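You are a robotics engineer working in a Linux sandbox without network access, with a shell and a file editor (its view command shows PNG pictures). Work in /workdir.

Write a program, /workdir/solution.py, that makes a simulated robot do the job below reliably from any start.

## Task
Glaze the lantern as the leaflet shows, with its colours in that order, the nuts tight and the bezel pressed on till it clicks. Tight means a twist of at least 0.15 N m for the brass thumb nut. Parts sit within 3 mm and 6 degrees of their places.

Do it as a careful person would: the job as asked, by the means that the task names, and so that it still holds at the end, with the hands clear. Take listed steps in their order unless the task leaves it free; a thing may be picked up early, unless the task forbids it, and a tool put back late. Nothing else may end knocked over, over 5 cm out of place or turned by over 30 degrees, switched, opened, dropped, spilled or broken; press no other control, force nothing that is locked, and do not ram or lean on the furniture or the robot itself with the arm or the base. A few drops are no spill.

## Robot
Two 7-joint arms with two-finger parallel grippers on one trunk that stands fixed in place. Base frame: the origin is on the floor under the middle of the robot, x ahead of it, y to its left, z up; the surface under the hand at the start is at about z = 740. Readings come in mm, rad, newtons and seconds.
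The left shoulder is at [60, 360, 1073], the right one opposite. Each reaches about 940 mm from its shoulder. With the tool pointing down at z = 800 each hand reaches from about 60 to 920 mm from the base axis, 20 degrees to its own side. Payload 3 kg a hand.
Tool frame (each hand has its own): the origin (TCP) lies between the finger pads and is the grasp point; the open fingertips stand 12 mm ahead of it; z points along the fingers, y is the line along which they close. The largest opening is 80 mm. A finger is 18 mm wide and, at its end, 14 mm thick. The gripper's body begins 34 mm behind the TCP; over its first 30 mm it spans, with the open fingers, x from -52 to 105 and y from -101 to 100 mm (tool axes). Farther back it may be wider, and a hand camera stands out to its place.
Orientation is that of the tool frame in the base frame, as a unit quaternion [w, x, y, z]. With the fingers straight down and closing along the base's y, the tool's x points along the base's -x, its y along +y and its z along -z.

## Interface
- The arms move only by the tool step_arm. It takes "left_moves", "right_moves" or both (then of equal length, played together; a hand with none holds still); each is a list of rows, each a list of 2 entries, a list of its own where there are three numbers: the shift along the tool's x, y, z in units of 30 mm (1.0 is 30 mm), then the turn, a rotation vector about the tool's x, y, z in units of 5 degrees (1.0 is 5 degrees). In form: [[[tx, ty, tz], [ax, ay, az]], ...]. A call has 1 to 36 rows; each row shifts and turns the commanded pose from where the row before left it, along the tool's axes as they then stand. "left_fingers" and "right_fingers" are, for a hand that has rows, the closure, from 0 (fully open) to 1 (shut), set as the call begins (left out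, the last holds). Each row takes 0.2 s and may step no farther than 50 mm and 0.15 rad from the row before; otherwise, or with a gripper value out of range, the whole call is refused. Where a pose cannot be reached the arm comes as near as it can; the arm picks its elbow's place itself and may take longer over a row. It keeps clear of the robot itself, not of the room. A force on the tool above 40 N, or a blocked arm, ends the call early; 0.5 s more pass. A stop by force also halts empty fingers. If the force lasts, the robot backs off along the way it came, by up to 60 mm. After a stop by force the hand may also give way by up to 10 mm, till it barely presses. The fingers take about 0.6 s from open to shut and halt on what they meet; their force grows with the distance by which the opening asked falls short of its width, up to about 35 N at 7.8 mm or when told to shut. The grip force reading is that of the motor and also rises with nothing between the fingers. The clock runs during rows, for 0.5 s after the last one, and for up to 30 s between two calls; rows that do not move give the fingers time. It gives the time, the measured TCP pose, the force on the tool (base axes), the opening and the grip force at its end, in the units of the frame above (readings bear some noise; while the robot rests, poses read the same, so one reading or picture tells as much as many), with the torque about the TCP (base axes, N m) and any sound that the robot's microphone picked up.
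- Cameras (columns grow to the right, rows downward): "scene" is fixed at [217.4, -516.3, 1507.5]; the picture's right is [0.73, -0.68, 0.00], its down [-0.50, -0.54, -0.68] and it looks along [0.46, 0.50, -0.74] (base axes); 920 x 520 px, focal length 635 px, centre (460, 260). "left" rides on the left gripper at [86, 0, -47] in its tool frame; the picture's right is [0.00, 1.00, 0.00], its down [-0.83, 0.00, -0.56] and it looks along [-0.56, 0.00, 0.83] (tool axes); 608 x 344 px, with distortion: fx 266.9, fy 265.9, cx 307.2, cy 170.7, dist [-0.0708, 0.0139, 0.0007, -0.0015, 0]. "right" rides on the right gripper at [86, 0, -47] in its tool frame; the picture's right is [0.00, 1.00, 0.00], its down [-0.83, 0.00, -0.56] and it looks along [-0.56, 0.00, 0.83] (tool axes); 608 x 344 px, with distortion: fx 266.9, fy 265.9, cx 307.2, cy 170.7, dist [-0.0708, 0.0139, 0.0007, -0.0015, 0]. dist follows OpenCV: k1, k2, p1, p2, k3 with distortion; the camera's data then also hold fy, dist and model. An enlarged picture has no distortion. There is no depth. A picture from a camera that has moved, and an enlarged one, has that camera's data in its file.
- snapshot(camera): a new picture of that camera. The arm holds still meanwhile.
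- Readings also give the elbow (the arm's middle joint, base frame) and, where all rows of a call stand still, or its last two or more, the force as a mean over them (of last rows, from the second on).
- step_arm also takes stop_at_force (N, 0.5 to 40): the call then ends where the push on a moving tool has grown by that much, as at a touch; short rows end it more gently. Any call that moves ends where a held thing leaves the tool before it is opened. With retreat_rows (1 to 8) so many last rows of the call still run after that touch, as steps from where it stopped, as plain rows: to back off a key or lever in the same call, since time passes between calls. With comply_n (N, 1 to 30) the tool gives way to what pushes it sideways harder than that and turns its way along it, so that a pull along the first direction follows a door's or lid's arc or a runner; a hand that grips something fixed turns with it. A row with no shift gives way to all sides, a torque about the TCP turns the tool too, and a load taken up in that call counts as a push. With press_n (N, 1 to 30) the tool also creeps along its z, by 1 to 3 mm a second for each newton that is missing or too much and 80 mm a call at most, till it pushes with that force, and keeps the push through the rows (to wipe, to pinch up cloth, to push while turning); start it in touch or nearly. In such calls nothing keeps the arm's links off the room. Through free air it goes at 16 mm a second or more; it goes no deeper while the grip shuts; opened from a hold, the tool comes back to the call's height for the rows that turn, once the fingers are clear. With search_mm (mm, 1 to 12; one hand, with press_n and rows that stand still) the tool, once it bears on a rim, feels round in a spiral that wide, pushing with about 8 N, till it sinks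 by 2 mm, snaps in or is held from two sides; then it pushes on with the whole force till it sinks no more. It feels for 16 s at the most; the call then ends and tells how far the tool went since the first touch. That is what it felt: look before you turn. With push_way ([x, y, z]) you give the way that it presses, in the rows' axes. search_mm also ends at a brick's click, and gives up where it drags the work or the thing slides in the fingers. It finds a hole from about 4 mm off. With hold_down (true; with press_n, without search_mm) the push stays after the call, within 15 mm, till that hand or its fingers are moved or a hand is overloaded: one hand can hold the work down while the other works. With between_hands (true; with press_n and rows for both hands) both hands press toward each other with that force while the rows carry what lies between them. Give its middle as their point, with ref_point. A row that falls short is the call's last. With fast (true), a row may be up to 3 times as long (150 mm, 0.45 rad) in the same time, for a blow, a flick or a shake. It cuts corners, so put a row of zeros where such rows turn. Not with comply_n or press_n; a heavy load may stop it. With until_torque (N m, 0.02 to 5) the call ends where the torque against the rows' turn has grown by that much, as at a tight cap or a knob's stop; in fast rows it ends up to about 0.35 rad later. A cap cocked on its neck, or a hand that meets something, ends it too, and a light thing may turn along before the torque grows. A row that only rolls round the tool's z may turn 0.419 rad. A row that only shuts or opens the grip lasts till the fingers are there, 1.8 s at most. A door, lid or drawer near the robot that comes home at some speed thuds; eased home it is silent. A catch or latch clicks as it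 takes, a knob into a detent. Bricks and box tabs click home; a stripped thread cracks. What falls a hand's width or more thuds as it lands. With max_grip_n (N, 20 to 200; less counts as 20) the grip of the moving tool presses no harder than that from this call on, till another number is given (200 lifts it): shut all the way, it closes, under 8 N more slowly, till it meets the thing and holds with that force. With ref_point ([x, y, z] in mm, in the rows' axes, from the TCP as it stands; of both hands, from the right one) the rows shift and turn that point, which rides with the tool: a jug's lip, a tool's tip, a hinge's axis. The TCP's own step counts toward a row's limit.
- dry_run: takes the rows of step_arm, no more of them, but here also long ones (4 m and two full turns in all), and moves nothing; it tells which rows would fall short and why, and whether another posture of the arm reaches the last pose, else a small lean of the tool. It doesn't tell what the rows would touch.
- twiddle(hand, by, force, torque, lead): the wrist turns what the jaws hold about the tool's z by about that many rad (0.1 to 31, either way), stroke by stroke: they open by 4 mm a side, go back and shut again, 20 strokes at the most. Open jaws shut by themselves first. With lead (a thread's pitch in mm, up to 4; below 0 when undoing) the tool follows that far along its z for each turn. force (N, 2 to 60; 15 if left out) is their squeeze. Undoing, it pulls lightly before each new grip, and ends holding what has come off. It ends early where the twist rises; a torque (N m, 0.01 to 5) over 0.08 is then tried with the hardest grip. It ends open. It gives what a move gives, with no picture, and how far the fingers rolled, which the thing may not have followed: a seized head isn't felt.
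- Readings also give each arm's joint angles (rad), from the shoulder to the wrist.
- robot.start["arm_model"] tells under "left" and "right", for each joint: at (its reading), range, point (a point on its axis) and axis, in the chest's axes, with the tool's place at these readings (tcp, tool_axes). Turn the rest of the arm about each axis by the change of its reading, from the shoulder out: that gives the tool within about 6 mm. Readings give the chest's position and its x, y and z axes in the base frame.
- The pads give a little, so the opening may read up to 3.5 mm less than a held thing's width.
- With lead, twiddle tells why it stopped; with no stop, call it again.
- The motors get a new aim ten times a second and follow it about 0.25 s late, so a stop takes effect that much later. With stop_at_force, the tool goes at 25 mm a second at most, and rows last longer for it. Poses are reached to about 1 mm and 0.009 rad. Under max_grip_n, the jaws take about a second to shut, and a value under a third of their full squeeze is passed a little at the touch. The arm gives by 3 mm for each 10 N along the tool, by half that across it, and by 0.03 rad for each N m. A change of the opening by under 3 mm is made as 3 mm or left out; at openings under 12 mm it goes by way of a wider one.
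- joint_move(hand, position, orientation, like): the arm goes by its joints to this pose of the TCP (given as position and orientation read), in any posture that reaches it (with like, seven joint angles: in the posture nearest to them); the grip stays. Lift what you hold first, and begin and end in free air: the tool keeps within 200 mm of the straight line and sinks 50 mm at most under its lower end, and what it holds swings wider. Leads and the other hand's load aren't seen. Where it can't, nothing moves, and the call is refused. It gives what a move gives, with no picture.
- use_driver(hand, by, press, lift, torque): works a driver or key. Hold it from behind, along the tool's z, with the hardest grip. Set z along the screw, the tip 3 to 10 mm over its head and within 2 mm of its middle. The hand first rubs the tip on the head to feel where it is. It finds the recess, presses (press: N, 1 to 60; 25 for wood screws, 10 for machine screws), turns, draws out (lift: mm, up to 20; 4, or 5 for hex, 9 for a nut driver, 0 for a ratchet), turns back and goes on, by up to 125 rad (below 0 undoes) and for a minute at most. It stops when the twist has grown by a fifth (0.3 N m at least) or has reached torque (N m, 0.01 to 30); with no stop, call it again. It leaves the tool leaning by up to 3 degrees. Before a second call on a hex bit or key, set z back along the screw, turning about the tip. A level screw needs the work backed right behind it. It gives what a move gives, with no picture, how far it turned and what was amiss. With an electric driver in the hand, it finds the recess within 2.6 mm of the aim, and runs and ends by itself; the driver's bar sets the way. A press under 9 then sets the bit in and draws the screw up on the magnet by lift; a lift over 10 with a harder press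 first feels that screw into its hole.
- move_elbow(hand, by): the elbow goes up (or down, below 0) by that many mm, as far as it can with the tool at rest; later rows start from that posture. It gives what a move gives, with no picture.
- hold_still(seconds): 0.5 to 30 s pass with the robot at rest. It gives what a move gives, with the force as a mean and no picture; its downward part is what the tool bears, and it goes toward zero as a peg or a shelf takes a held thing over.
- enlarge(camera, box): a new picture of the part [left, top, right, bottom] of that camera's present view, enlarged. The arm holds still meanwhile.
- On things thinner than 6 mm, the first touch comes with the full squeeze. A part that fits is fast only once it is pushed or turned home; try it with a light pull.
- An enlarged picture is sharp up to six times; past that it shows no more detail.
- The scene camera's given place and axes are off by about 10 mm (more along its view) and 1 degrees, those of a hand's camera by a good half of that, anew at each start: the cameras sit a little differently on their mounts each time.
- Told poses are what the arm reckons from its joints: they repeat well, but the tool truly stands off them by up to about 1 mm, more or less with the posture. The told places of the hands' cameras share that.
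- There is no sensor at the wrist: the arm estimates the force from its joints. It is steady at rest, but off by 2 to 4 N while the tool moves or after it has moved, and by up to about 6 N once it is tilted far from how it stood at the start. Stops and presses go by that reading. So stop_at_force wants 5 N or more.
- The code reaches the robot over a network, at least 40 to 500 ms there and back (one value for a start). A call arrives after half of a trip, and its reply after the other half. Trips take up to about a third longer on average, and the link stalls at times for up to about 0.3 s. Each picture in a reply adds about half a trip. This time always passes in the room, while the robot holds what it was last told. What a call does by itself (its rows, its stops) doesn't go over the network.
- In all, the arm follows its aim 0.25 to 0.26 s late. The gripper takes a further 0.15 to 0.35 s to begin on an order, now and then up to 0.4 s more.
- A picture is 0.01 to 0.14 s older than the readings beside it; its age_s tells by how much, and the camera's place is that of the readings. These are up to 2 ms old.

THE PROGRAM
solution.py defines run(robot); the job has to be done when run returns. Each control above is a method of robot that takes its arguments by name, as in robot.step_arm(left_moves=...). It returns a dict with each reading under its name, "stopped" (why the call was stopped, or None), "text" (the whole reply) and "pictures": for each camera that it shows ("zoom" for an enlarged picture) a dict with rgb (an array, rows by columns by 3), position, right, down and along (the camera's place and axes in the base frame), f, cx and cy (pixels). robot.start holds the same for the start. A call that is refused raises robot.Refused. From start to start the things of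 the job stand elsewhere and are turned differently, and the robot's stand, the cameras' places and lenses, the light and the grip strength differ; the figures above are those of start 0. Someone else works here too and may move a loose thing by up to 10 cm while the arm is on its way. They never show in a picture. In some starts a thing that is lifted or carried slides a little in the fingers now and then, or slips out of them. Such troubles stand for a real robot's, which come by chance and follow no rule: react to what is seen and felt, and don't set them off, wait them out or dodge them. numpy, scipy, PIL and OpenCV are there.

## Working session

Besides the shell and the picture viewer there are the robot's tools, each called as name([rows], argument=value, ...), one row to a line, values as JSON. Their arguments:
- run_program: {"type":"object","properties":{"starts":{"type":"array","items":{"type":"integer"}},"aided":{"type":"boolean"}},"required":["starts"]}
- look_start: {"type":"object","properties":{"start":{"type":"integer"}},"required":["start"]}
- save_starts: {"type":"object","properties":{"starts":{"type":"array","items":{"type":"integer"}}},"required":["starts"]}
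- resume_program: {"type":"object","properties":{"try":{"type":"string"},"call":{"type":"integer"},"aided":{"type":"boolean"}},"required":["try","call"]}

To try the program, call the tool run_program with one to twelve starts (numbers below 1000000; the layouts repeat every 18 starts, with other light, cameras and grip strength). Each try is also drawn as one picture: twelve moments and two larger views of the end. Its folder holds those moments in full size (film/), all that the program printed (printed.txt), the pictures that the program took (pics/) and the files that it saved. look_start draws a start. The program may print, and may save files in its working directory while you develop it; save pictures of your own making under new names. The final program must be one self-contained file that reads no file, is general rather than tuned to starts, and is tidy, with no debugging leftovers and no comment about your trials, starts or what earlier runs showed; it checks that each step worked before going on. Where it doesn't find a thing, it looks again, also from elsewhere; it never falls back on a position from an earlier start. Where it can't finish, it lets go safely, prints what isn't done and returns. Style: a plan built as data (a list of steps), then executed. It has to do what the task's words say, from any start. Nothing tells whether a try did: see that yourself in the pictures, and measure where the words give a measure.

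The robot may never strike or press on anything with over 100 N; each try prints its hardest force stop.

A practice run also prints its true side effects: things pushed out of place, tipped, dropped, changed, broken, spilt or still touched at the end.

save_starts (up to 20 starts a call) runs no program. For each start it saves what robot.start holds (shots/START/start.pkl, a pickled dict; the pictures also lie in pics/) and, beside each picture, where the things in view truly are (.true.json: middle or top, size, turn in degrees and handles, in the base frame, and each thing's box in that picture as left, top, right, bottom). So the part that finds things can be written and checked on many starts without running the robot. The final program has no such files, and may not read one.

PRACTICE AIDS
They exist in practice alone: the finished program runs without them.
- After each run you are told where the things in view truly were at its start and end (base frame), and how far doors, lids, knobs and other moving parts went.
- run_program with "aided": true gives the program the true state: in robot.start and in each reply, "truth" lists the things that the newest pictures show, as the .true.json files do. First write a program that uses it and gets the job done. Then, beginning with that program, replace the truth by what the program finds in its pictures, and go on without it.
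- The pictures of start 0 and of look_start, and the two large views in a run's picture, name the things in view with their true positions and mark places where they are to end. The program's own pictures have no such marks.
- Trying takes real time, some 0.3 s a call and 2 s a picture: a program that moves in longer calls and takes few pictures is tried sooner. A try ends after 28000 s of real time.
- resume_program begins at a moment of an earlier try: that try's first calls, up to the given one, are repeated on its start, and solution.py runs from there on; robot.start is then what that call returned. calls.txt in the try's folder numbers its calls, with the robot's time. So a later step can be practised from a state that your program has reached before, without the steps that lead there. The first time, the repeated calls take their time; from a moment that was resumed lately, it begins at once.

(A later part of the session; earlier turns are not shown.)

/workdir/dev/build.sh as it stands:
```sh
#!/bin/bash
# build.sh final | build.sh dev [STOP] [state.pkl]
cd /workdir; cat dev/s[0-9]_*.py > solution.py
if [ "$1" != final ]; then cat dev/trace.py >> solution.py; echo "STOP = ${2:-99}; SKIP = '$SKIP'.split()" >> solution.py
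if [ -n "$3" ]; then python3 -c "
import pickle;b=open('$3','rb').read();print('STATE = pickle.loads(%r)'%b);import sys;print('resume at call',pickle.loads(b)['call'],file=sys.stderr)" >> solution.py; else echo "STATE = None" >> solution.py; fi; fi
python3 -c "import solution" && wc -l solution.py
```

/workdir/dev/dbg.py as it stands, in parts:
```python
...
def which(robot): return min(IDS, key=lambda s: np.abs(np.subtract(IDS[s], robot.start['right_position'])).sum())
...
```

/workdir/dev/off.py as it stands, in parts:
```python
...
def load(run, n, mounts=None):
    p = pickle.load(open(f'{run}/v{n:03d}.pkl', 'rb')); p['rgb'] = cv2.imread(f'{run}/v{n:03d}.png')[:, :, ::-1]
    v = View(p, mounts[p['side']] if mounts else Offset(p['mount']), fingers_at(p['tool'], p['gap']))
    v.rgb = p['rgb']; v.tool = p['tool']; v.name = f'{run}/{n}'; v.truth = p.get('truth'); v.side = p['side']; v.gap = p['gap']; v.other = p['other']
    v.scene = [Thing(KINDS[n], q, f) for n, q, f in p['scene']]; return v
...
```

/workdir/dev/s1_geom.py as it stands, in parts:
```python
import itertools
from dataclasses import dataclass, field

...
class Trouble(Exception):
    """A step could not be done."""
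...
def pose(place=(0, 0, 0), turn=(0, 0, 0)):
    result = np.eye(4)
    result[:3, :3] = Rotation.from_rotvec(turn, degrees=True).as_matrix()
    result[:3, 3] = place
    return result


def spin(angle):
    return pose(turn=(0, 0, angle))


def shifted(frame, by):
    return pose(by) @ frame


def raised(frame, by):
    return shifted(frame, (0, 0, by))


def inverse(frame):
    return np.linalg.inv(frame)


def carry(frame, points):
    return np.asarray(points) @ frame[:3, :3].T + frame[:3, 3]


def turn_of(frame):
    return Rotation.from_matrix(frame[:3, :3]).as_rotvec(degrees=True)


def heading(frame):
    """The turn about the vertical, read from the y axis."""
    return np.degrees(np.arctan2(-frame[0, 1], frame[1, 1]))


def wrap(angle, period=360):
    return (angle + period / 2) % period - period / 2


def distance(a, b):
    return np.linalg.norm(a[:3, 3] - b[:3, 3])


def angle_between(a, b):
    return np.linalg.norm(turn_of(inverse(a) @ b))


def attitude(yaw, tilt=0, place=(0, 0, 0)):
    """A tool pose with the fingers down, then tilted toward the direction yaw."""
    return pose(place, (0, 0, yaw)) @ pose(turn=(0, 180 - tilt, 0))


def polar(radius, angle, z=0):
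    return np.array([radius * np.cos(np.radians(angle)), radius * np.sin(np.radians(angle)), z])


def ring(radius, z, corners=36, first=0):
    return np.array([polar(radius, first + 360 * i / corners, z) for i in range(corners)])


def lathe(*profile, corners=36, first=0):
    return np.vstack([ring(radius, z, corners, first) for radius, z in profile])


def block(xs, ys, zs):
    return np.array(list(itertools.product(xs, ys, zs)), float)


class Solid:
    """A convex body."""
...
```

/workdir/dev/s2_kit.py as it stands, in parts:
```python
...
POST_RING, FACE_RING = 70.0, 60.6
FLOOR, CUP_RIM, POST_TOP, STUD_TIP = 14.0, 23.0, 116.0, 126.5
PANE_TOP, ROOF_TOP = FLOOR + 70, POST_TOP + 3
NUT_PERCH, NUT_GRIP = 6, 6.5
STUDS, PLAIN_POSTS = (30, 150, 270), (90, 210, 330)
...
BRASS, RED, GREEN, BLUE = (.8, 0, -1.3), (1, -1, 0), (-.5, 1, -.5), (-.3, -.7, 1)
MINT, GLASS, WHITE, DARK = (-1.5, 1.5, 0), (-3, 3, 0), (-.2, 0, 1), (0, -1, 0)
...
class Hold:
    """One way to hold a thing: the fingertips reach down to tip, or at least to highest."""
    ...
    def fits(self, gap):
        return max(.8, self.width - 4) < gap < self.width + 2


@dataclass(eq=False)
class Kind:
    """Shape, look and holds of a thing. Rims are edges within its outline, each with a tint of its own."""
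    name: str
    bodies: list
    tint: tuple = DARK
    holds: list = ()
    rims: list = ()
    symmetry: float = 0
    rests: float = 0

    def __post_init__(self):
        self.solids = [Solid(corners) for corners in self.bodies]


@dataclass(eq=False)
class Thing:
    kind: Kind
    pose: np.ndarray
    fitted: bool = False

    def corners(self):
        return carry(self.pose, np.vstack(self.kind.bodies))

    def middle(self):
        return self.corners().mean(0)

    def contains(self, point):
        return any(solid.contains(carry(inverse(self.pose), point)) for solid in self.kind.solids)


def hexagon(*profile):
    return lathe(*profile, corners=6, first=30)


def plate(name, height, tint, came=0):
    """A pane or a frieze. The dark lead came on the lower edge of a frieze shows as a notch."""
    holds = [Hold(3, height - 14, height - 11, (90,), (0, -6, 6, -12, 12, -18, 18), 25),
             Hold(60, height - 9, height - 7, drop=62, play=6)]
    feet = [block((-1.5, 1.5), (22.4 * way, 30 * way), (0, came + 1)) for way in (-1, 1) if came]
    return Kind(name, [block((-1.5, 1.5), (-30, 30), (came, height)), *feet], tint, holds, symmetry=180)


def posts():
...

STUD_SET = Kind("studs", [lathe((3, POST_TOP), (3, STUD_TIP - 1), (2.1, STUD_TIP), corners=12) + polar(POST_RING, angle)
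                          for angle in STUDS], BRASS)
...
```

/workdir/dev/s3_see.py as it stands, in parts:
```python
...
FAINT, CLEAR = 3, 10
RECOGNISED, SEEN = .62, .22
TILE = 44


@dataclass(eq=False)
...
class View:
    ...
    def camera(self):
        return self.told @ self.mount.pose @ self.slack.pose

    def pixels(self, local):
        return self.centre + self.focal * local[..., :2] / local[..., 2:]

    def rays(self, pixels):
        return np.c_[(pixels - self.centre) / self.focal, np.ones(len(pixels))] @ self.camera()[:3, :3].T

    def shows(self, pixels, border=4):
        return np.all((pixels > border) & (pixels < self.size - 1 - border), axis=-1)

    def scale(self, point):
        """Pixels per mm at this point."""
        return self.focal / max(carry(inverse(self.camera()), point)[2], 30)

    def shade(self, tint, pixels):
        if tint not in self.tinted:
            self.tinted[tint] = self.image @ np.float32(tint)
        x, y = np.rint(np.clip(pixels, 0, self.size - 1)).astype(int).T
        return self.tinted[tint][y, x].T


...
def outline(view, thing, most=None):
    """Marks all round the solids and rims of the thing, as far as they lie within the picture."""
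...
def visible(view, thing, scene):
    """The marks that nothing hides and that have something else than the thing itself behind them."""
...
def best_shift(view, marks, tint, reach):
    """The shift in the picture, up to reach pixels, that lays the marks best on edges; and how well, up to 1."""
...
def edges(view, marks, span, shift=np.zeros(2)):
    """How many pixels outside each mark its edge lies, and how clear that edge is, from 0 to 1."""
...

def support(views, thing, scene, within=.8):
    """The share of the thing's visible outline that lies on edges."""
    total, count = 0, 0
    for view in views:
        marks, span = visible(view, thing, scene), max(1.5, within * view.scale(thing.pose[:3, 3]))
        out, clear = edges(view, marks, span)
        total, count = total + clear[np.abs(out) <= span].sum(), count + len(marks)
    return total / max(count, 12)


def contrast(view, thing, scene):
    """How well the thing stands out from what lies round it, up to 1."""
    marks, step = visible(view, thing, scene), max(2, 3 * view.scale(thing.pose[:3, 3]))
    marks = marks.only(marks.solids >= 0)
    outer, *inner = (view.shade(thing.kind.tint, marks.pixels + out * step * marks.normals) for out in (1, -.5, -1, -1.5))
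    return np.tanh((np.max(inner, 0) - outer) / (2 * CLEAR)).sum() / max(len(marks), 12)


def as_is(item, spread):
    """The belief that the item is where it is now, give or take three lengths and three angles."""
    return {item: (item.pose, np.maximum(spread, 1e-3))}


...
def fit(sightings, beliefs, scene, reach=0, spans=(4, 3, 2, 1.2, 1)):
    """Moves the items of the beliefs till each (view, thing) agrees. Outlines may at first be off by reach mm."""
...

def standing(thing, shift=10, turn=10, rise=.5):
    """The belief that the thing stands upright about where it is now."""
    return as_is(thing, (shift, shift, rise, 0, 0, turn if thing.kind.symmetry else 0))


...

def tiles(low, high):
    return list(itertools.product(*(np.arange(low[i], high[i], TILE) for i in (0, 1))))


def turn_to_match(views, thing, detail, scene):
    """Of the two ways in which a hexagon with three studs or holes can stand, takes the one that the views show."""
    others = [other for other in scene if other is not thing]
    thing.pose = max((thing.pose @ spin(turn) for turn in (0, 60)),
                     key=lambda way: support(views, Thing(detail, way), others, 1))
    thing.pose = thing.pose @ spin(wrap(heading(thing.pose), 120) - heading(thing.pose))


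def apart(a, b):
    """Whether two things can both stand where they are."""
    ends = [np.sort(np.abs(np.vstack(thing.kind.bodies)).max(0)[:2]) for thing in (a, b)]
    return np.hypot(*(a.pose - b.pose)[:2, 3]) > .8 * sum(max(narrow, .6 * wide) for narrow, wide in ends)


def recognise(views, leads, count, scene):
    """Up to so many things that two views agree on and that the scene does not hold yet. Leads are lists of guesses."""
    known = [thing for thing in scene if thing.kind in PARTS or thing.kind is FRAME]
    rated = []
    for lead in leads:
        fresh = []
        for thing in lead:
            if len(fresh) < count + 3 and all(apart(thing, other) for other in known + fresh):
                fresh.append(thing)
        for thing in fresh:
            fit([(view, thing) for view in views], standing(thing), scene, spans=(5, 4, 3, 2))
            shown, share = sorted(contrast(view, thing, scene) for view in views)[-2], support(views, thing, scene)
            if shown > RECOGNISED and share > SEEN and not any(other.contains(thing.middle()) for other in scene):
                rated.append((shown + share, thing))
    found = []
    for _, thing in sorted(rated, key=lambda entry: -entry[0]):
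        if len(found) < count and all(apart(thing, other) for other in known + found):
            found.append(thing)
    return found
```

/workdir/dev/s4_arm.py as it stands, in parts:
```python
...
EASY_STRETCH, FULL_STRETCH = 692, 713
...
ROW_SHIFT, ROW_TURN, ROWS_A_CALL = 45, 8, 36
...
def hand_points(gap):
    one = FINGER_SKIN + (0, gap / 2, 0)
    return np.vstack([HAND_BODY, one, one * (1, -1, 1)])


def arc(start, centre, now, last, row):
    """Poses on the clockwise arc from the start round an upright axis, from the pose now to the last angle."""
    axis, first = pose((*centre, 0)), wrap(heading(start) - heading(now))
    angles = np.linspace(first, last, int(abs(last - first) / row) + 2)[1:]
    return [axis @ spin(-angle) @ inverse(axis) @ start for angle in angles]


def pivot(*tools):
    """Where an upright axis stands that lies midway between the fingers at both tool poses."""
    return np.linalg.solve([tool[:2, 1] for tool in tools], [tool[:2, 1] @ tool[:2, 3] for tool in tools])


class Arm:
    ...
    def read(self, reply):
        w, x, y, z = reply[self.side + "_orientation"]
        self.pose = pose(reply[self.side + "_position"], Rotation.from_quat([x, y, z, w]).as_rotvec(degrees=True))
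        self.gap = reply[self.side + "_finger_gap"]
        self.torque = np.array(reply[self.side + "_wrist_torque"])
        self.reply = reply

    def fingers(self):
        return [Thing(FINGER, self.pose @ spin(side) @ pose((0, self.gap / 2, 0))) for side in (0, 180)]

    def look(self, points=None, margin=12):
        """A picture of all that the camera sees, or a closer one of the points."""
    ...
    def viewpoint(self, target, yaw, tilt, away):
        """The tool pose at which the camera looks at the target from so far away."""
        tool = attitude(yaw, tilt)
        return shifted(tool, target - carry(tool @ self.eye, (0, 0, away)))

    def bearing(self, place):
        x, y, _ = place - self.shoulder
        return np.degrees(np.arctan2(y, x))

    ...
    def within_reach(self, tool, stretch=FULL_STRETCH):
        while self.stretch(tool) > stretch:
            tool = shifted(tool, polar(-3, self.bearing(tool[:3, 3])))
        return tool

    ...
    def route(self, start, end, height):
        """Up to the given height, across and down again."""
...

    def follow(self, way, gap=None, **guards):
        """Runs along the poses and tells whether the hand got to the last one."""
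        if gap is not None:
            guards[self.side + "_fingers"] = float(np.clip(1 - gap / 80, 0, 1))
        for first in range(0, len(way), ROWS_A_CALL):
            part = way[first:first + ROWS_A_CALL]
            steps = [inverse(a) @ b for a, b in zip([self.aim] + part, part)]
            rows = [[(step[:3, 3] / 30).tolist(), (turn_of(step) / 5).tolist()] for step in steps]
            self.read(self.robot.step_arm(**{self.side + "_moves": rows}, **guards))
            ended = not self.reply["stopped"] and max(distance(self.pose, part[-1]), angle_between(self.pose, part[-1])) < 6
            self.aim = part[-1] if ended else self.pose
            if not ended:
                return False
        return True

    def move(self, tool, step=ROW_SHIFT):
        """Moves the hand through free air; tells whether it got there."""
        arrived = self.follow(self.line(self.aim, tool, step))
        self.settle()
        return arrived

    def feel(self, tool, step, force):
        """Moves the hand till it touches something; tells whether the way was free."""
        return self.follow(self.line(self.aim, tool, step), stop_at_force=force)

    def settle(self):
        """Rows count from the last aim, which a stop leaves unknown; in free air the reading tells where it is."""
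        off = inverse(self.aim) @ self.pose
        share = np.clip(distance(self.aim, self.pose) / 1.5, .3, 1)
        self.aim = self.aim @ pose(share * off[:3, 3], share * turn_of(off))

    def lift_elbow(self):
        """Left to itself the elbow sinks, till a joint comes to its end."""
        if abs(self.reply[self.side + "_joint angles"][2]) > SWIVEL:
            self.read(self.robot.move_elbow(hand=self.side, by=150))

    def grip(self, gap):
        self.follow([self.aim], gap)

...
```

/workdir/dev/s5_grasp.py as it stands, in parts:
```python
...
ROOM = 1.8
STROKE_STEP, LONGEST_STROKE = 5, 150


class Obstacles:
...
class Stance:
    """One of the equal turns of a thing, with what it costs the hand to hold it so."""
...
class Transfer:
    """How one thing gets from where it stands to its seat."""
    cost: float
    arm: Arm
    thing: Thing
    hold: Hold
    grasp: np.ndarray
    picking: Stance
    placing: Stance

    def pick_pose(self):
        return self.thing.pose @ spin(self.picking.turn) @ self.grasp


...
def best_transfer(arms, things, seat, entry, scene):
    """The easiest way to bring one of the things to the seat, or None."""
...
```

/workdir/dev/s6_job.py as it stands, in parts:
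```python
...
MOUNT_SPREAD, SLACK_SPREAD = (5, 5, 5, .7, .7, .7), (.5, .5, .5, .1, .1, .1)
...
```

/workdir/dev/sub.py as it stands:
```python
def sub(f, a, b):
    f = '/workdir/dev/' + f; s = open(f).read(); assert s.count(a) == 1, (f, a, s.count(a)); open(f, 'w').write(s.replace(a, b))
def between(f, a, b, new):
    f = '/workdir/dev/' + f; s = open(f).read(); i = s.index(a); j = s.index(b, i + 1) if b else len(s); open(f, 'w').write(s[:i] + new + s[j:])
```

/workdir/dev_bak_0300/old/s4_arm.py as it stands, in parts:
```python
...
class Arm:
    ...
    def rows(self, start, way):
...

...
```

```bash
cd /workdir; cp -r dev dev_bak_0430; python3 - <<'E'
exec(open('/workdir/dev/sub.py').read())
# ---- kit
between('s2_kit.py','@dataclass(eq=False)\nclass Kind:','def hexagon','''@dataclass(eq=False)
class Kind:
    """Shape, look and holds of a thing.

    Rims are edges within its outline, each with a tint of its own. Rests are the ways in which it may be found: so
    high over the board and so far tilted. Ends are the details that tell its top from its underside.
    """
    name: str
    bodies: list
    tint: tuple = DARK
    holds: list = ()
    rims: list = ()
    symmetry: int = 0
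    rests: tuple = ((0, 0),)
    ends: object = None

    def __post_init__(self):
        self.solids = [Solid(corners) for corners in self.bodies]

    def middle(self):
        return (self.bodies[0].min(0) + self.bodies[0].max(0)) / 2

    def resting(self, place, yaw=0, tilt=0):
        """The pose with the middle over the place, upright (tilt 0), on its side (90) or upside down (180)."""
        turned = spin(yaw) @ pose(turn=(0, tilt, 0))
        x, y, _ = carry(turned, self.middle())
        return shifted(turned, np.subtract(place, (x, y, carry(turned, self.bodies[0])[:, 2].min())))


@dataclass(eq=False)
class Thing:
    """Home is the place on the board where the thing first stood."""
    kind: Kind
    pose: np.ndarray
    fitted: bool = False
    home: np.ndarray = None

    def corners(self):
        return carry(self.pose, np.vstack(self.kind.bodies))

    def middle(self):
        return carry(self.pose, self.kind.middle())

    def tilt(self):
        return 90 * round(slant(self.pose) / 90)

    def flipped(self):
        """The pose with top and underside changed over."""
        return self.pose @ pose(2 * self.kind.middle(), (0, 180, 0))

    def contains(self, point):
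        return any(solid.contains(carry(inverse(self.pose), point)) for solid in self.kind.solids)


''')
between('s2_kit.py','STUD_SET = ',None,'''def stud(angle):
    return lathe((3, POST_TOP), (3, STUD_TIP - 1), (2.1, STUD_TIP), corners=12) + polar(POST_RING, angle)


TOPPLES = ((0, 0), (0, 90))
STUD_SET = Kind("studs", [stud(angle) for angle in STUDS], BRASS)
HOLE_SET = Kind("holes", [], rims=[(ring(3.5, 3, 12) + polar(POST_RING, angle), DARK) for angle in STUDS])
FLAME = Kind("flame", [lathe((1.5, 77), (3.8, 80), (.8, 90), corners=12)], BRASS)
THREAD = Kind("thread", [], rims=[(ring(3.2, 0), DARK)])
BORES = Kind("bores", [], rims=[(ring(18.3, 19.3), DARK), (ring(25.7, 0), DARK)])

FRAME = Kind("frame", [hexagon((89.3, 0), (89.3, 7)), hexagon((84, 0), (84, FLOOR)), *posts(), *STUD_SET.bodies],
             BRASS, symmetry=120)
CANDLE = Kind("candle", [lathe((18, 0), (18, 74), (16.5, 75.5))], WHITE, [Hold(36, 60, 64)], rests=TOPPLES, ends=FLAME)
CHIMNEY = Kind("chimney", [lathe((25.5, 0), (25.5, 94.5))], GLASS, [Hold(51, 75, 83)], [(ring(25.5, 94.5), GLASS)],
               rests=TOPPLES)
ORANGE_PANE, GREEN_PANE = plate("orange pane", 70, RED), plate("green pane", 70, GREEN)
BLUE_PANE, FRIEZE = plate("blue pane", 70, BLUE), plate("frieze", 30, WHITE, 4)
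ROOF = Kind("roof", [hexagon((87.4, 0), (87.4, 3)), hexagon((56, 3), (31, 21)), lathe((25.5, 20), (25.5, 38))], MINT,
            [Hold(51, 25, 30, tuple(range(0, 120, 15)), drop=2)], HOLE_SET.rims, symmetry=120)
NUT = Kind("nut", [lathe((10, 0), (11, 1), (11, 13.5), (8.7, 16))], BRASS,
           [Hold(22, 2, 5, play=6, release=5.5, sway=.4, tilts=range(0, 30, 5))], rests=TOPPLES, ends=THREAD)
ROUNDEL = Kind("roundel", [lathe((22.5, 0), (22.5, 4.3))], RED, [Hold(45, -6, 3, drop=14)], rests=((18, 0), (0, 0)))
BEZEL = Kind("bezel", [lathe((29.6, 0), (29.6, 19.3))], BRASS, [Hold(59, 5, 10, drop=0, play=8)], rests=TOPPLES,
             ends=BORES)
PLATES = ORANGE_PANE, GREEN_PANE, BLUE_PANE, FRIEZE
PARTS = {ROOF: 1, ORANGE_PANE: 2, GREEN_PANE: 2, BLUE_PANE: 2, CANDLE: 1, FRIEZE: 6, BEZEL: 1, ROUNDEL: 1, NUT: 3,
         CHIMNEY: 1}

# What the parts stand in or on.
HOLDER = Kind("holder", [block((-10, 10), (22 * way, 41 * way), (0, 14)) for way in (-1, 1)])
CORK = Kind("cork", [lathe((14, -18), (14, 0), corners=12)])
STANDS = dict.fromkeys(PLATES, HOLDER) | {ROUNDEL: CORK}

# The board, and the room behind it where the leaflet leans, in the axes of the frame as it first stands.
SURROUNDINGS = Kind("surroundings", [
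    block((-900, 900), (-900, 900), (-300, 0)),
    np.vstack([block((126, 400), (-240, 240), (0,)), block((245, 400), (-240, 240), (255,))])])

# The gripper, as far as it shows in pictures.
FINGER = Kind("finger", [
    block((-9, 9), (0, 14.5), (-5, 12.3)),
    np.vstack([block((-9, 9), (0, 14.5), (-5,)), block((-11, 11), (0, 26), (-22, -36))])])
HAND = Kind("hand", [
    np.vstack([block((-19, 19), (-101, 101), (-34,)), block((-32, 32), (-101, 101), (-110,))]),
    block((-52, -30), (-16, 16), (-81, -45)), block((19, 112), (-12, 12), (-83, -49))])
SHUT_PADS = Kind("pads", [], rims=[(block((9,), (-9.4, 9.4), (-6, 9.6)), DARK)])
''')
sub('s1_geom.py','def wrap(','''def slant(frame):
    """The angle between the z axis and the vertical."""
    return np.degrees(np.arccos(np.clip(frame[2, 2], -1, 1)))


def wrap(''')
# ---- seeing
between('s3_see.py','def standing(','def tiles(','''def at_rest(thing, shift=10, turn=10, rise=.5):
    """The belief that the thing rests on a level surface about where it is now."""
    up = np.abs(thing.pose[2, :3]) > .7
    return as_is(thing, np.r_[np.where(up, rise, shift), up * turn * bool(thing.kind.symmetry or thing.tilt() == 90)])


def guesses(view, kind, level, places, tilt=0):
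    """Things of the kind that the view may show resting near the places, the likeliest first."""
    found, eye = [], view.camera()[:3, 3]
    patch = np.array(list(itertools.product(np.linspace(-1, 1, 25), repeat=2)))
    yaws = {0: [0], 120: range(0, 60, 6), 180: range(0, 180, 12)}[180 if tilt else kind.symmetry]
    for x, y in places:
        middle = carry(kind.resting((x, y, level), 0, tilt), kind.middle())
        pixel, reach = view.pixels(carry(inverse(view.camera()), middle)), .6 * TILE * view.scale(middle)
        around = patch * (reach + np.ptp(kind.bodies[0][:, 0]) / 2 * view.scale(middle))
        if not view.shows(pixel, -20) or np.ptp(view.shade(kind.tint, pixel + around)) < 2 * CLEAR:
            continue
        tries = []
        for yaw in yaws:
            thing = Thing(kind, kind.resting((x, y, level), yaw, tilt))
            marks = outline(view, thing, 1)
            if len(marks) < 10:
                break
            shift, score = best_shift(view, marks, kind.tint, reach)
            ray = view.rays(pixel + shift[None])[0]
            thing.pose = shifted(thing.pose, eye + ray * (middle[2] - eye[2]) / ray[2] - middle)
            tries.append((score, thing))
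        found += sorted(tries, key=lambda entry: -entry[0])[:1]
    return [thing for score, thing in sorted(found, key=lambda entry: -entry[0]) if score > .25]


''')
sub('s3_see.py','np.hypot(*(a.pose - b.pose)[:2, 3])','np.hypot(*(a.middle() - b.middle())[:2])')
sub('s3_see.py','standing(thing), scene, spans','at_rest(thing), scene, spans')
open('/workdir/dev/s3_see.py','a').write('''

def settle_posture(views, thing, scene):
    """Tells from close views whether a round thing stands or lies, which way it points, and which end is which."""
    kind, others = thing.kind, [other for other in scene if other is not thing]
    place, tries = (*thing.middle()[:2], thing.corners()[:, 2].min()), []
    for yaw, tilt in [(0, 0)] + [(yaw, 90) for yaw in range(0, 180, 20)]:
        thing.pose, beliefs = kind.resting(place, yaw, tilt), {}
        for view in views:
            view.slack.pose = pose()
            beliefs |= as_is(view.slack, SLACK_SPREAD)
        fit([(view, thing) for view in views], beliefs | at_rest(thing, 5, 15), others, 8, (3, 2, 1.2, 1))
        tries.append((support(views, thing, others, .5), thing.pose, [view.slack.pose for view in views]))
    _, thing.pose, slacks = max(tries, key=lambda entry: entry[0])
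    for view, slack in zip(views, slacks):
        view.slack.pose = slack

    def likelihood(way):
        if kind.ends is None:
            return -np.linalg.norm(way[:3, 3] - thing.home)
        matched, shown = agreement(views, Thing(kind.ends, way), others + [Thing(kind, way)], 1)
        return matched - .4 * shown

    thing.pose = max((thing.pose, thing.flipped()), key=likelihood)
''')
between('s3_see.py','def support(','def contrast(','''def agreement(views, thing, scene, within):
    """How many of the thing's visible marks lie within so many mm of an edge, and how many there are."""
    matched, shown = 0, 0
    for view in views:
        marks, span = visible(view, thing, scene), max(1.5, within * view.scale(thing.pose[:3, 3]))
        out, clear = edges(view, marks, span)
        matched, shown = matched + clear[np.abs(out) <= span].sum(), shown + len(marks)
    return matched, shown


def support(views, thing, scene, within=.8):
    """The share of the thing's visible outline that lies on edges."""
    matched, shown = agreement(views, thing, scene, within)
    return matched / max(shown, 12)


''')
sub('s3_see.py','TILE = 44\n','TILE = 44\nMOUNT_SPREAD, SLACK_SPREAD = np.array([5, 5, 5, .7, .7, .7]), np.array([.5, .5, .5, .1, .1, .1])\n')
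E
grep -n "standing(" dev/s*.py
```

```text
dev/s6_job.py:67:                fit([(view, frame)], standing(frame), [])
dev/s6_job.py:85:        beliefs = standing(self.frame, 20, 5, 15) | as_is(self.left.mount, MOUNT_SPREAD) | as_is(self.right.mount, MOUNT_SPREAD)
dev/s6_job.py:168:        beliefs = standing(base, 1.5, .5, .7) | as_is(side.slack, 2 * np.array(SLACK_SPREAD))
dev/s6_job.py:217:        fit([(view, thing)], standing(thing, 2, 2), self.scene, 5)
dev/s6_job.py:280:            shown = self.inspect(arm, thing, base, standing(thing, .7, .5, 4))
```

```bash
cd /workdir; python3 - <<'E'
exec(open('/workdir/dev/sub.py').read())
sub('s2_kit.py','pose(2 * self.kind.middle(), (0, 180, 0))','pose(2 * self.kind.middle(), (180, 0, 0))')
between('s4_arm.py','    def follow(','    def move(','''    def rows(self, way):
        steps = [inverse(a) @ b for a, b in zip([self.aim] + way, way)]
        return {self.side + "_moves": [[(step[:3, 3] / 30).tolist(), (turn_of(step) / 5).tolist()] for step in steps]}

    def could_follow(self, way):
        stride = len(way) // ROWS_A_CALL + 1
        return "every row is in reach" in self.robot.dry_run(**self.rows(way[::-stride][::-1]))["text"]

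    def follow(self, way, gap=None, **guards):
        """Runs along the poses and tells whether the hand got to the last one."""
        if gap is not None:
            guards[self.side + "_fingers"] = float(np.clip(1 - gap / 80, 0, 1))
        for first in range(0, len(way), ROWS_A_CALL):
            part = way[first:first + ROWS_A_CALL]
            self.read(self.robot.step_arm(**self.rows(part), **guards))
            self.aim = self.pose if self.reply["stopped"] else part[-1]
            if self.reply["stopped"] or max(distance(self.pose, part[-1]), angle_between(self.pose, part[-1])) > 6:
                return False
        return True

''')
between('s4_arm.py','    def grip(',None,'''    def open_to(self, gap):
        for _ in range(3):
            self.follow([self.aim], gap)
            if self.gap > gap - 2.5:
                return

    def shut_on(self, width):
        """Shuts the fingers, and gives them more time while they have not come to the width."""
        for _ in range(3):
            self.follow([self.aim], 0)
            if self.gap < width + 1:
                return

    def holds_fast(self):
        """Tries what the fingers hold with a light pull."""
        before = self.pose
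        self.follow(self.line(self.aim, raised(before, 4), 3))
        return (self.pose - before)[2, 3] < 2

    def heard_click(self):
        return any(line.startswith("heard") and ("snap" in line or "click" in line)
                   for line in self.reply["text"].splitlines())
''')
sub('s5_grasp.py','''    """How one thing gets from where it stands to its seat."""
''','''    """How one thing gets from where it is to its seat, or to a goal on the board."""
''')
sub('s5_grasp.py','''    picking: Stance
    placing: Stance
''','''    picking: Stance
    placing: Stance = None
    goal: np.ndarray = None
''')
sub('s5_grasp.py','''STROKE_STEP, LONGEST_STROKE = 5, 150
''','''STROKE_STEP, LONGEST_STROKE = 5, 150
STEEPEST = 60
''')
open('/workdir/dev/s5_grasp.py','a').write('''

def side_grasps(arm, thing, obstacles):
    """Ways to take a round thing across its axis, however it lies."""
    hold = thing.kind.holds[0]
    hand, on_axis = hand_points(hold.width + 2 * hold.play), carry(thing.pose, (0, 0, hold.tip + 7))
    turns = [0] if thing.tilt() == 90 else range(0, 360, 30)
    for turn, side, tilt in itertools.product(turns, (0, 180), range(-STEEPEST, STEEPEST + 1, 10)):
        start = thing.pose @ spin(turn)
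        tool = attitude(heading(start) + side, tilt, on_axis) @ pose((0, 0, -5))
        strain = max(arm.strain(tool), arm.strain(raised(tool, 100)))
        lift = obstacles.lift(carry(tool, hand)) if strain < np.inf else np.inf
        if lift < 4:
            cost = strain + .25 * abs(tilt) + 2 * lift
            yield Transfer(cost, arm, thing, hold, inverse(start) @ raised(tool, lift), Stance(cost, turn, lift))


def ways_home(arms, thing, scene):
    """Transfers that set a round thing down at its home, a quarter turn nearer to upright; the easiest first.

    The thing may be let go while it still leans, as long as it is well short of tipping back.
    """
    kind, ways = thing.kind, []
    obstacles, tilt = Obstacles([other for other in scene if other is not thing]), max(thing.tilt() - 90, 0)
    width, _, height = np.ptp(kind.bodies[0], axis=0)
    tipping = np.degrees(np.arctan2(height, width) if tilt else np.arctan2(width, height))
    leeway = .55 * tipping * bool(thing.tilt())
    goals = [(.3 * lean, kind.resting(thing.home, yaw, tilt + lean))
             for lean in np.arange(0, leeway + 1, 10) for yaw in range(0, 360, 30)]
    for arm in arms:
        for way, (cost, goal) in itertools.product(side_grasps(arm, thing, obstacles), goals):
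            tool = goal @ way.grasp
            if 180 - slant(tool) < STEEPEST + 1:
                ways.append((way.cost + cost + arm.strain(raised(tool, 100)) + .25 * (180 - slant(tool)), way, goal))
    hand = hand_points(kind.holds[0].width + kind.holds[0].release)
    for cost, way, goal in sorted((entry for entry in ways if entry[0] < np.inf), key=lambda entry: entry[0]):
        lift = obstacles.lift(np.vstack([carry(goal @ way.grasp, hand), carry(raised(goal, 2), kind.bodies[0])]))
        if lift < 4:
            yield replace(way, cost=cost, goal=raised(goal, lift))
''')
sub('s0_head.py','dataclass, field','dataclass, field, replace')
E
cat > /tmp/new6.py <<'EOF'


# ---------------------------------------------------------------- the job

BOARD_GUESS = 760
FARTHEST_STUD, LONGEST_PULL = 862, 42
TOUCH, SNAP_FORCES = 9, (30, 36)
TIGHT, JAMMED = .24, .42
FREE_TURNS, MOST_TURNS = 5.9, 11
ATTEMPTS = 8
NUDGES = ((0, 0), (0, 0), (0, 1.3), (0, -1.3), (1.1, 0), (-1.1, 0), (0, 2.6), (0, -2.6))

# Views of the frame: turn from the arm's bearing, tilt, distance, and how far aside the camera aims.
FRAME_VIEWS = ((-50, 0, 260, 60), (20, 15, 300, -110), (95, -5, 260, 70), (165, -15, 250, -40))


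class Lost(Trouble):
    """A thing is not where it was thought to be."""


class Job:
    def __init__(self, robot):
        self.arms = self.left, self.right = Arm(robot, "left"), Arm(robot, "right")
        self.scene, self.frame, self.board, self.level = [], None, None, BOARD_GUESS
        self.held = self.taken_from = None
        self.failures = Trouble, robot.Refused

    def all_of(self, kind, fitted=False):
        return [thing for thing in self.scene if thing.kind is kind and thing.fitted == fitted]

    def other(self, arm):
        return self.left if arm is self.right else self.right

    # Getting about

    def way_to(self, arm, start, end, load=None):
        """Poses that take the hand, and the load that it holds, over everything."""
        carried = [carry(self.held, np.vstack(load.kind.bodies))] if load else []
        depth = max(-(np.vstack([hand_points(80)] + carried) @ tool[2, :3]).min() for tool in (start, end))
        top = max((thing.corners()[:, 2].max() for thing in self.scene if thing not in (load, self.board)),
                  default=self.level + 200)
        return arm.route(start, end, top + depth + 15) + [end]

    def travel(self, arm, tool, gap=None, load=None):
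        if distance(arm.aim, tool) < 2.5 and angle_between(arm.aim, tool) < 1:
            return
        for _ in range(2):
            arrived = arm.follow(self.way_to(arm, arm.aim, tool, load), gap)
            arm.lift_elbow()
            arm.settle()
            if arrived:
                return
            if load and arm.gap < load.kind.holds[0].width - 4:
                raise Lost(f"the {load.kind.name} slipped out")
        raise Trouble(f"the {arm.side} arm did not get through")

    def park(self, arm):
        self.travel(arm, attitude(0, 0, (600, 560 * arm.outward, self.level + 270)))

    def look_from(self, arm, target, yaw, tilt, away, points=None):
        """Takes the hand to where it sees the target, as nearly as it can, and takes a picture."""
        tool = arm.viewpoint(target, yaw, tilt, away)
        tool = raised(tool, Obstacles(self.scene).lift(carry(raised(tool, -25), hand_points(80))))
        self.travel(arm, arm.within_reach(tool, EASY_STRETCH), 0)
        return arm.look(points)

    def look_round(self, site, turns, away, points=None):
        """Pictures of the site from several sides, taken by the nearer hand."""
        arm = min(self.arms, key=lambda each: np.linalg.norm(site - each.shoulder))
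        self.park(self.other(arm))
        return [self.look_from(arm, site, arm.bearing(site) - arm.outward * turn, 0, away, points) for turn in turns]

    # Finding things

    def find_frame(self):
        for arm, x, y in ((self.right, 600, -100), (self.left, 600, 150), (self.right, 500, -350)):
            self.park(self.other(arm))
            self.travel(arm, attitude(0, 0, (x, y, self.level + 360)), 0)
            view = arm.look()
            for frame in guesses(view, FRAME, self.level, tiles((400, -600), (1000, 600)))[:3]:
                fit([(view, frame)], at_rest(frame), [])
                if support([view], frame, []) > SEEN:
                    frame.fitted = True
                    return frame
        raise Trouble("the lantern's frame was not found")

    def calibrate(self):
        """Looks at the frame from all sides and at the fingers, to learn where it and the two cameras truly are."""
        middle, views, pads = carry(self.frame.pose, (0, 0, 70)), [], []
        beliefs = at_rest(self.frame, 20, 5, 15)
        for arm in (self.right, self.left):
            self.park(self.other(arm))
            beliefs |= as_is(arm.mount, MOUNT_SPREAD)
            for turn, tilt, away, aside in FRAME_VIEWS:
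                yaw = arm.bearing(middle) - arm.outward * turn
                views.append(self.look_from(arm, middle + polar(aside, yaw + 90), yaw, tilt, away, self.frame.corners()))
                beliefs |= as_is(views[-1].slack, SLACK_SPREAD)
                if tilt > 0:
                    view = arm.look(carry(arm.pose, SHUT_PADS.rims[0][0]), 35)
                    view.fingers = []
                    pads.append((view, Thing(SHUT_PADS, arm.pose)))
        sightings = [(view, self.frame) for view in views]
        fit(sightings, beliefs, [], 22, (5, 5, 4, 3))
        fit(sightings + pads, beliefs, [], 4, (3, 2, 1.2, 1))
        turn_to_match(views, self.frame, STUD_SET, self.scene)
        self.level = self.frame.pose[2, 3]

    def missing(self):
        counts = {kind: count - sum(thing.kind is kind for thing in self.scene) for kind, count in PARTS.items()}
        return {kind: count for kind, count in counts.items() if count}

    def search(self, sites, reach):
        """Looks at the sites, from more sides if need be, till all missing things are found; returns those found."""
        views, found = [], []
        for turns in ((-40, 10, 60), (-15, 100)):
            if not self.missing():
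                break
            searched = []
            for site in sites:
                views += self.look_round(site, turns, 340)
                places = [(x, y) for x, y in tiles(site - reach, site + reach) if x < self.board.pose[0, 3] + 150]
                searched += [(view, places) for view in views[-2:]]
            for kind in self.missing():
                for height, tilt in kind.rests:
                    if kind in self.missing():
                        leads = [guesses(view, kind, self.level + height, places, tilt) for view, places in searched]
                        things = recognise(views, leads, self.missing()[kind], self.scene)
                        self.scene += things
                        found += things
        for thing in found:
            if thing.kind is ROOF:
                turn_to_match(views, thing, HOLE_SET, self.scene)
        return found

    def search_board(self):
        return self.search([self.board.pose[:3, 3] + (-50, y, 20) for y in (200, -200)], 220)

    def survey(self):
        self.frame = self.find_frame()
        self.board = Thing(SURROUNDINGS, pose(self.frame.pose[:3, 3]))
        self.scene += [self.frame, self.board]
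        self.calibrate()
        self.board.pose = pose(self.frame.pose[:3, 3], (0, 0, wrap(heading(self.frame.pose), 60)))
        for thing in self.search_board():
            thing.home = thing.pose[:3, 3]
            if thing.kind in STANDS:
                self.scene.append(Thing(STANDS[thing.kind], thing.pose))

    def draw_near(self):
        """Where a stud is too far off for a hand to turn its nut, slides the frame a little by the opposite post."""
        def reach(angle):
            foot = carry(self.frame.pose, polar(POST_RING, angle))
            return min(((np.hypot(*(foot - arm.shoulder)[:2]), arm) for arm in self.arms), key=lambda entry: entry[0])

        angle = max(STUDS, key=lambda each: reach(each)[0])
        away, arm = reach(angle)
        if away < FARTHEST_STUD:
            return
        post = self.frame.pose @ spin(angle + 180) @ pose((POST_RING - 2, 0, POST_TOP - 28))
        tool = min((post @ attitude(yaw) for yaw in (90, -90)), key=arm.strain)
        self.park(self.other(arm))
        self.travel(arm, raised(tool, 65), 40)
        if arm.feel(tool, 6, TOUCH + 3):
            arm.shut_on(25)
            arm.follow(arm.line(arm.aim, shifted(arm.aim, post[:3, 0] * LONGEST_PULL), 3))
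            self.frame.pose = shifted(self.frame.pose, (arm.pose - tool)[:3, 3] * (1, 1, 0))
            arm.open_to(40)
        arm.move(raised(arm.aim, 65), 15)
        self.calibrate()

    def find_again(self, lost):
        """Looks for a thing that was moved or has fallen, first near by and then all over the board."""
        self.scene.remove(lost)
        for thing in self.search([np.array([*lost.middle()[:2], self.level + 20])], 160) + self.search_board():
            thing.home = lost.home
            if thing.kind.rests is TOPPLES:
                views = self.look_round(thing.middle(), (150, 45, -60), 170 + 2 * thing.kind.middle()[2], thing.corners())
                settle_posture(views, thing, self.scene)

    def inspect(self, arm, thing, base, belief):
        """Measures the thing and what it is fitted on with both cameras; tells how well the thing shows."""
        watcher, before = self.other(arm), base.pose
        points = np.vstack([thing.corners(), base.corners()])
        facing = wrap(heading(thing.pose) * watcher.outward + 67, 180) - 67
        yaw = watcher.outward * (np.clip(facing, -95, -40) if thing.kind in PLATES else -60)
        side = self.look_from(watcher, carry(self.frame.pose, (0, 0, 130)), yaw, 34, 400, points)
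        side.fingers += [*arm.fingers(), Thing(HAND, arm.pose)]
        views = [arm.look(points), side]
        beliefs = at_rest(base, 1.5, .5, .7) | as_is(side.slack, 2 * SLACK_SPREAD)
        fit([(view, base) for view in views], beliefs, self.scene, 0, (4, 3, 2))
        tries = []
        for reach in (0, 12):
            thing.pose = belief[thing][0]
            fit([(view, thing) for view in views], belief, self.scene, reach, (4, 3, 2))
            tries.append((support(views, thing, self.scene, 1.2), thing.pose))
        thing.pose = max(tries, key=lambda entry: entry[0])[1]
        fit([(view, each) for view in views for each in (thing, base)], beliefs | belief, self.scene, 0, (2, 1.2, 1))
        for each in self.scene:
            if each.fitted and each not in (thing, base):
                each.pose = base.pose @ inverse(before) @ each.pose
        return support(views, thing, self.scene)

    # Choosing what to do

    def seat(self, step):
        return self.all_of(step.on, True)[0].pose @ step.seat

    def to_seat(self, step, later):
        """The best transfer for the step, or None. Of the last two things of a kind, the other must reach its seat too."""
        def best(for_step, things, without=None):
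            scene = [thing for thing in self.scene if thing is not without]
            return best_transfer(self.arms, things, self.seat(for_step), for_step.entry, scene)

        things = self.all_of(step.kind)
        if len(things) != 2:
            return best(step, things)
        last = next(each for each in later if each.kind is step.kind)
        pairs = [(best(step, [one]), best(last, [other], one)) for one, other in (things, things[::-1])]
        return min(pairs, key=lambda pair: sum(each.cost if each else 1000 for each in pair))[0]

    def to_home(self, thing):
        """The easiest transfer to the thing's home that the arm can follow, or None."""
        for transfer in itertools.islice(ways_home(self.arms, thing, self.scene), 40):
            arm, first, last = transfer.arm, transfer.pick_pose(), transfer.goal @ transfer.grasp
            if arm.could_follow(self.way_to(arm, arm.aim, first) + self.way_to(arm, first, last)):
                return transfer
        return None

    def choose(self, step, later):
        """Takes a thing to the seat, unless one has toppled or lies awkwardly: that one is first stood at its home."""
        things = self.all_of(step.kind)
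        if not things:
            raise Trouble(f"no {step.kind.name} was found")
        worst = max(things, key=lambda thing: (thing.tilt(), np.linalg.norm(thing.pose[:3, 3] - thing.home)))
        transfer = None if worst.tilt() else self.to_seat(step, later)
        if not transfer and step.kind.rests is TOPPLES:
            transfer = self.to_home(worst)
        if not transfer:
            raise Trouble(f"the {step.kind.name} cannot be brought to its seat")
        return transfer

    # Handling one thing

    def check_grip(self, transfer):
        if not transfer.hold.fits(transfer.arm.gap):
            raise Lost(f"the {transfer.thing.kind.name} is not in the fingers")

    def pick(self, transfer):
        arm, thing, hold = transfer.arm, transfer.thing, transfer.hold
        beyond_middle = (thing.pose - self.frame.pose)[1, 3] * arm.outward < 60
        if beyond_middle or transfer.goal is not None or distance(self.other(arm).aim, self.frame.pose) < 330:
            self.park(self.other(arm))
        self.travel(arm, raised(transfer.pick_pose(), 70), hold.width + 2 * hold.play)
        expected, view = thing.pose, arm.look(thing.corners(), 30)
        fit([(view, thing)], at_rest(thing, 2, 2), self.scene, 5)
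        if support([view], thing, self.scene) < SEEN or distance(expected, thing.pose) > 5:
            raise Lost(f"the {thing.kind.name} is not where it was")
        tool = transfer.pick_pose()
        arm.move(raised(tool, 22))
        if not any(arm.feel(tool, 5, TOUCH + 3) or distance(arm.pose, tool) < 3 for _ in range(2)):
            raise Lost(f"something is in the way to the {thing.kind.name}")
        arm.shut_on(hold.width)
        self.check_grip(transfer)
        self.taken_from = thing.pose @ spin(transfer.picking.turn)
        self.held = inverse(arm.pose) @ self.taken_from
        self.held[1, 3] = 0
        lifted = arm.move(raised(arm.aim, 20), 7)
        self.check_grip(transfer)
        if not lifted:
            raise Lost(f"what the fingers hold is not a loose {thing.kind.name}")

    def insert(self, transfer, step):
        """Holds the thing over its seat, measures both, and lowers it. Where it catches, it is lifted and tried anew."""
        arm, thing, hold = transfer.arm, transfer.thing, transfer.hold
        base, hand = self.all_of(step.on, True)[0], hand_points(hold.width + hold.release)
        obstacles = Obstacles([each for each in self.scene if each is not thing])
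        clear = max(step.entry, transfer.placing.lift)

        def seated(nudge=(0, 0)):
            return self.seat(step) @ pose((*nudge, 0)) @ spin(transfer.placing.turn) @ inverse(self.held)

        self.travel(arm, raised(seated(), clear + 14), load=thing)
        for nudge in NUDGES:
            for _ in range(3):
                self.check_grip(transfer)
                thing.pose, before = arm.pose @ self.held, seated()
                self.inspect(arm, thing, base, as_is(thing, (2.5, 2.5, 5, hold.sway, hold.sway, 1.5)))
                self.held = inverse(arm.pose) @ thing.pose
                if np.hypot(*(before - seated())[:2, 3]) < 2.5:
                    break
                arm.move(raised(seated(), clear + 14))
            tool = seated(nudge)
            rest = step.perch + obstacles.lift(carry(raised(tool, step.perch), hand))
            end = rest if rest > step.perch else rest - 2
            arm.move(raised(tool, clear + 4))
            mouth = raised(tool, max(clear - 6, end))
            arm.follow(arm.line(arm.aim, mouth, 2) + arm.line(mouth, raised(tool, end), 5), stop_at_force=TOUCH)
            self.check_grip(transfer)
            down = arm.pose[2, 3] - tool[2, 3] < rest + step.slack
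            if down and (not step.fasten or step.fasten(self, transfer, step)):
                return
            arm.move(raised(arm.aim, tool[2, 3] + clear + 14 - arm.aim[2, 3]), 8)
            arm.move(raised(seated(), clear + 14))
        raise Trouble(f"the {thing.kind.name} does not go in")

    def set_down(self, transfer, place):
        """Lowers the thing onto the board till it touches."""
        arm, tool = transfer.arm, place @ inverse(self.held)
        self.park(self.other(arm))
        self.travel(arm, raised(tool, 25), load=transfer.thing)
        arm.feel(raised(tool, -1), 3, TOUCH)
        transfer.thing.pose = place

    def let_go(self, transfer):
        arm = transfer.arm
        arm.open_to(max(arm.gap, transfer.hold.width + transfer.hold.release))
        self.held = None
        over = raised(arm.aim, 24)
        arm.follow(arm.line(arm.aim, over, 8) + arm.line(over, arm.within_reach(raised(over, 50))))

    def confirm(self, transfer, step):
        """Looks, from more sides if need be, whether the thing sits in its place."""
        arm, thing, base = transfer.arm, transfer.thing, self.all_of(step.on, True)[0]
        for turn in (None, -40, 40):
            if turn:
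                self.look_from(arm, thing.middle(), arm.bearing(thing.middle()) + turn, 0, 220)
            thing.pose = self.seat(step) @ spin(transfer.placing.turn)
            shown = self.inspect(arm, thing, base, at_rest(thing, .7, .5, 4))
            if shown > SEEN and distance(thing.pose, self.seat(step)) < step.tolerance:
                thing.fitted = True
                return True
        if step.fasten:
            raise Trouble(f"the {thing.kind.name} is not seen in its place")
        return False

    def carry_out(self, transfer, step):
        """Picks the thing up and brings it where it is to go. If that fails, it is put back, or at least let go."""
        try:
            self.pick(transfer)
            if transfer.goal is None:
                self.insert(transfer, step)
            else:
                self.set_down(transfer, transfer.goal)
        except self.failures as trouble:
            if self.held is not None and not isinstance(trouble, Lost):
                self.set_down(transfer, self.taken_from)
            raise
        finally:
            self.let_go(transfer)

    def do(self, step, later):
        for _ in range(ATTEMPTS):
            transfer = self.choose(step, later)
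            try:
                self.carry_out(transfer, step)
            except Lost:
                self.find_again(transfer.thing)
                continue
            if transfer.goal is not None:
                self.find_again(transfer.thing)
            elif self.confirm(transfer, step):
                return
        raise Trouble(f"the {step.kind.name} could not be fitted")

    # Fastening

    def screw_down(self, transfer, step):
        """Turns the nut clockwise, stroke by stroke, till it keeps stopping the hand; tells whether it took the thread."""
        arm, hold, stroke, seat = transfer.arm, transfer.hold, transfer.placing.stroke, self.seat(step)
        gripped, axis = arm.pose, carry(arm.pose, self.held[:3, 3] * (1, 0, 1))[:2]
        if not arm.follow(arc(raised(gripped, -1.5), axis, arm.aim, stroke, 6)):
            return False
        axis, turned, stops = pivot(gripped, arm.pose), stroke, []
        if not arm.holds_fast():
            return False
        self.held, level = None, seat[2, 3] + NUT_GRIP - hold.tip - transfer.picking.lift
        while turned < MOST_TURNS * 360 and len(stops) < 80:
            start = pose((*axis, level), (0, 0, heading(seat) + transfer.placing.turn)) @ transfer.grasp
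            arm.open_to(hold.width + hold.release)
            arm.follow(arc(start, axis, arm.aim, 0, 22), fast=True)
            arm.settle()
            arm.shut_on(hold.width)
            if not hold.fits(arm.gap):
                raise Trouble("the fingers miss the nut on its stud")
            gripped, nearly_home = arm.pose, turned > FREE_TURNS * 360
            free = arm.follow(arc(start, axis, arm.aim, stroke, ROW_TURN), until_torque=TIGHT if nearly_home else JAMMED)
            turned += (heading(gripped) - heading(arm.pose) + 20) % 360 - 20
            if free:
                axis = pivot(gripped, arm.pose)
            stops.append(not free)
            if sum(stops[-5:]) == 4:
                return True
        raise Trouble("the nut does not get tight")

    def press_home(self, transfer, step):
        """Presses the bezel down and eases off again; tells whether it clicked."""
        arm = transfer.arm
        for force in SNAP_FORCES:
            arm.feel(raised(arm.aim, -34), 1, force)
            clicked = arm.heard_click()
            arm.follow(arm.line(arm.aim, raised(arm.pose, 1), 8))
            if clicked or arm.heard_click():
                return True
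        return False


# ---------------------------------------------------------------- the plan

@dataclass
class Step:
    """Fit a thing of this kind at this seat on another, and fasten it if a way to do so is given.

    Entry and perch tell how far over its seat it meets the lantern and comes to rest. It counts as lowered within
    slack of there, and as fitted where it is then seen within tolerance of its seat.
    """
    kind: Kind
    on: Kind
    seat: np.ndarray
    entry: float
    perch: float = 0
    slack: float = 4
    tolerance: float = 3
    fasten: object = None


def in_face(kind, angle, height):
    return Step(kind, FRAME, pose(polar(FACE_RING, angle, height), (0, 0, angle)), POST_TOP - height, slack=8)


def on_stud(angle):
    seat = pose(polar(POST_RING, angle, ROOF_TOP))
    return Step(NUT, FRAME, seat, STUD_TIP - ROOF_TOP, NUT_PERCH, slack=2.5, fasten=Job.screw_down)


PLAN = [
    Step(CANDLE, FRAME, pose((0, 0, FLOOR)), CUP_RIM - FLOOR),
    Step(CHIMNEY, FRAME, pose((0, 0, FLOOR)), 91),
    in_face(ORANGE_PANE, 180, FLOOR),
    in_face(GREEN_PANE, 240, FLOOR),
    in_face(BLUE_PANE, 300, FLOOR),
    in_face(ORANGE_PANE, 0, FLOOR),
    in_face(GREEN_PANE, 60, FLOOR),
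    in_face(BLUE_PANE, 120, FLOOR),
    *(in_face(FRIEZE, angle, PANE_TOP) for angle in (0, 60, 300, 120, 240, 180)),
    Step(ROOF, FRAME, pose((0, 0, POST_TOP)), STUD_TIP - POST_TOP),
    *(on_stud(angle) for angle in STUDS),
    Step(ROUNDEL, ROOF, pose((0, 0, 36)), 3, tolerance=1.9),
    Step(BEZEL, ROOF, pose((0, 0, 24.4)), 15.4, 1.5, fasten=Job.press_home),
]


def run(robot):
    job, to_do = Job(robot), list(PLAN)
    try:
        job.survey()
        job.draw_near()
        while to_do:
            job.do(to_do[0], to_do[1:])
            to_do.pop(0)
        print("The lantern is glazed.")
    except job.failures as trouble:
        print(f"Stopped: {trouble}. Not fitted: {', '.join(step.kind.name for step in to_do)}.")
    for arm in job.arms:
        try:
            job.park(arm)
        except job.failures as trouble:
            print(f"The {arm.side} hand is not parked: {trouble}.")
EOF
cp /tmp/new6.py dev/s6_job.py; dev/build.sh final; awk 'length>120{print FILENAME": "FNR": "length}' dev/s[0-9]_*.py
```

```text
1395 solution.py
dev/s3_see.py: 163: 122
dev/s6_job.py: 96: 121
dev/s6_job.py: 177: 122
dev/s6_job.py: 209: 123
dev/s6_job.py: 273: 121
dev/s6_job.py: 368: 123
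dev/s6_job.py: 386: 121Traceback (most recent call last):
  File "<stdin>", line 100, in <module>
  File "<string>", line 2, in sub
AssertionError: ('/workdir/dev/s0_head.py', 'dataclass, field', 0)
```

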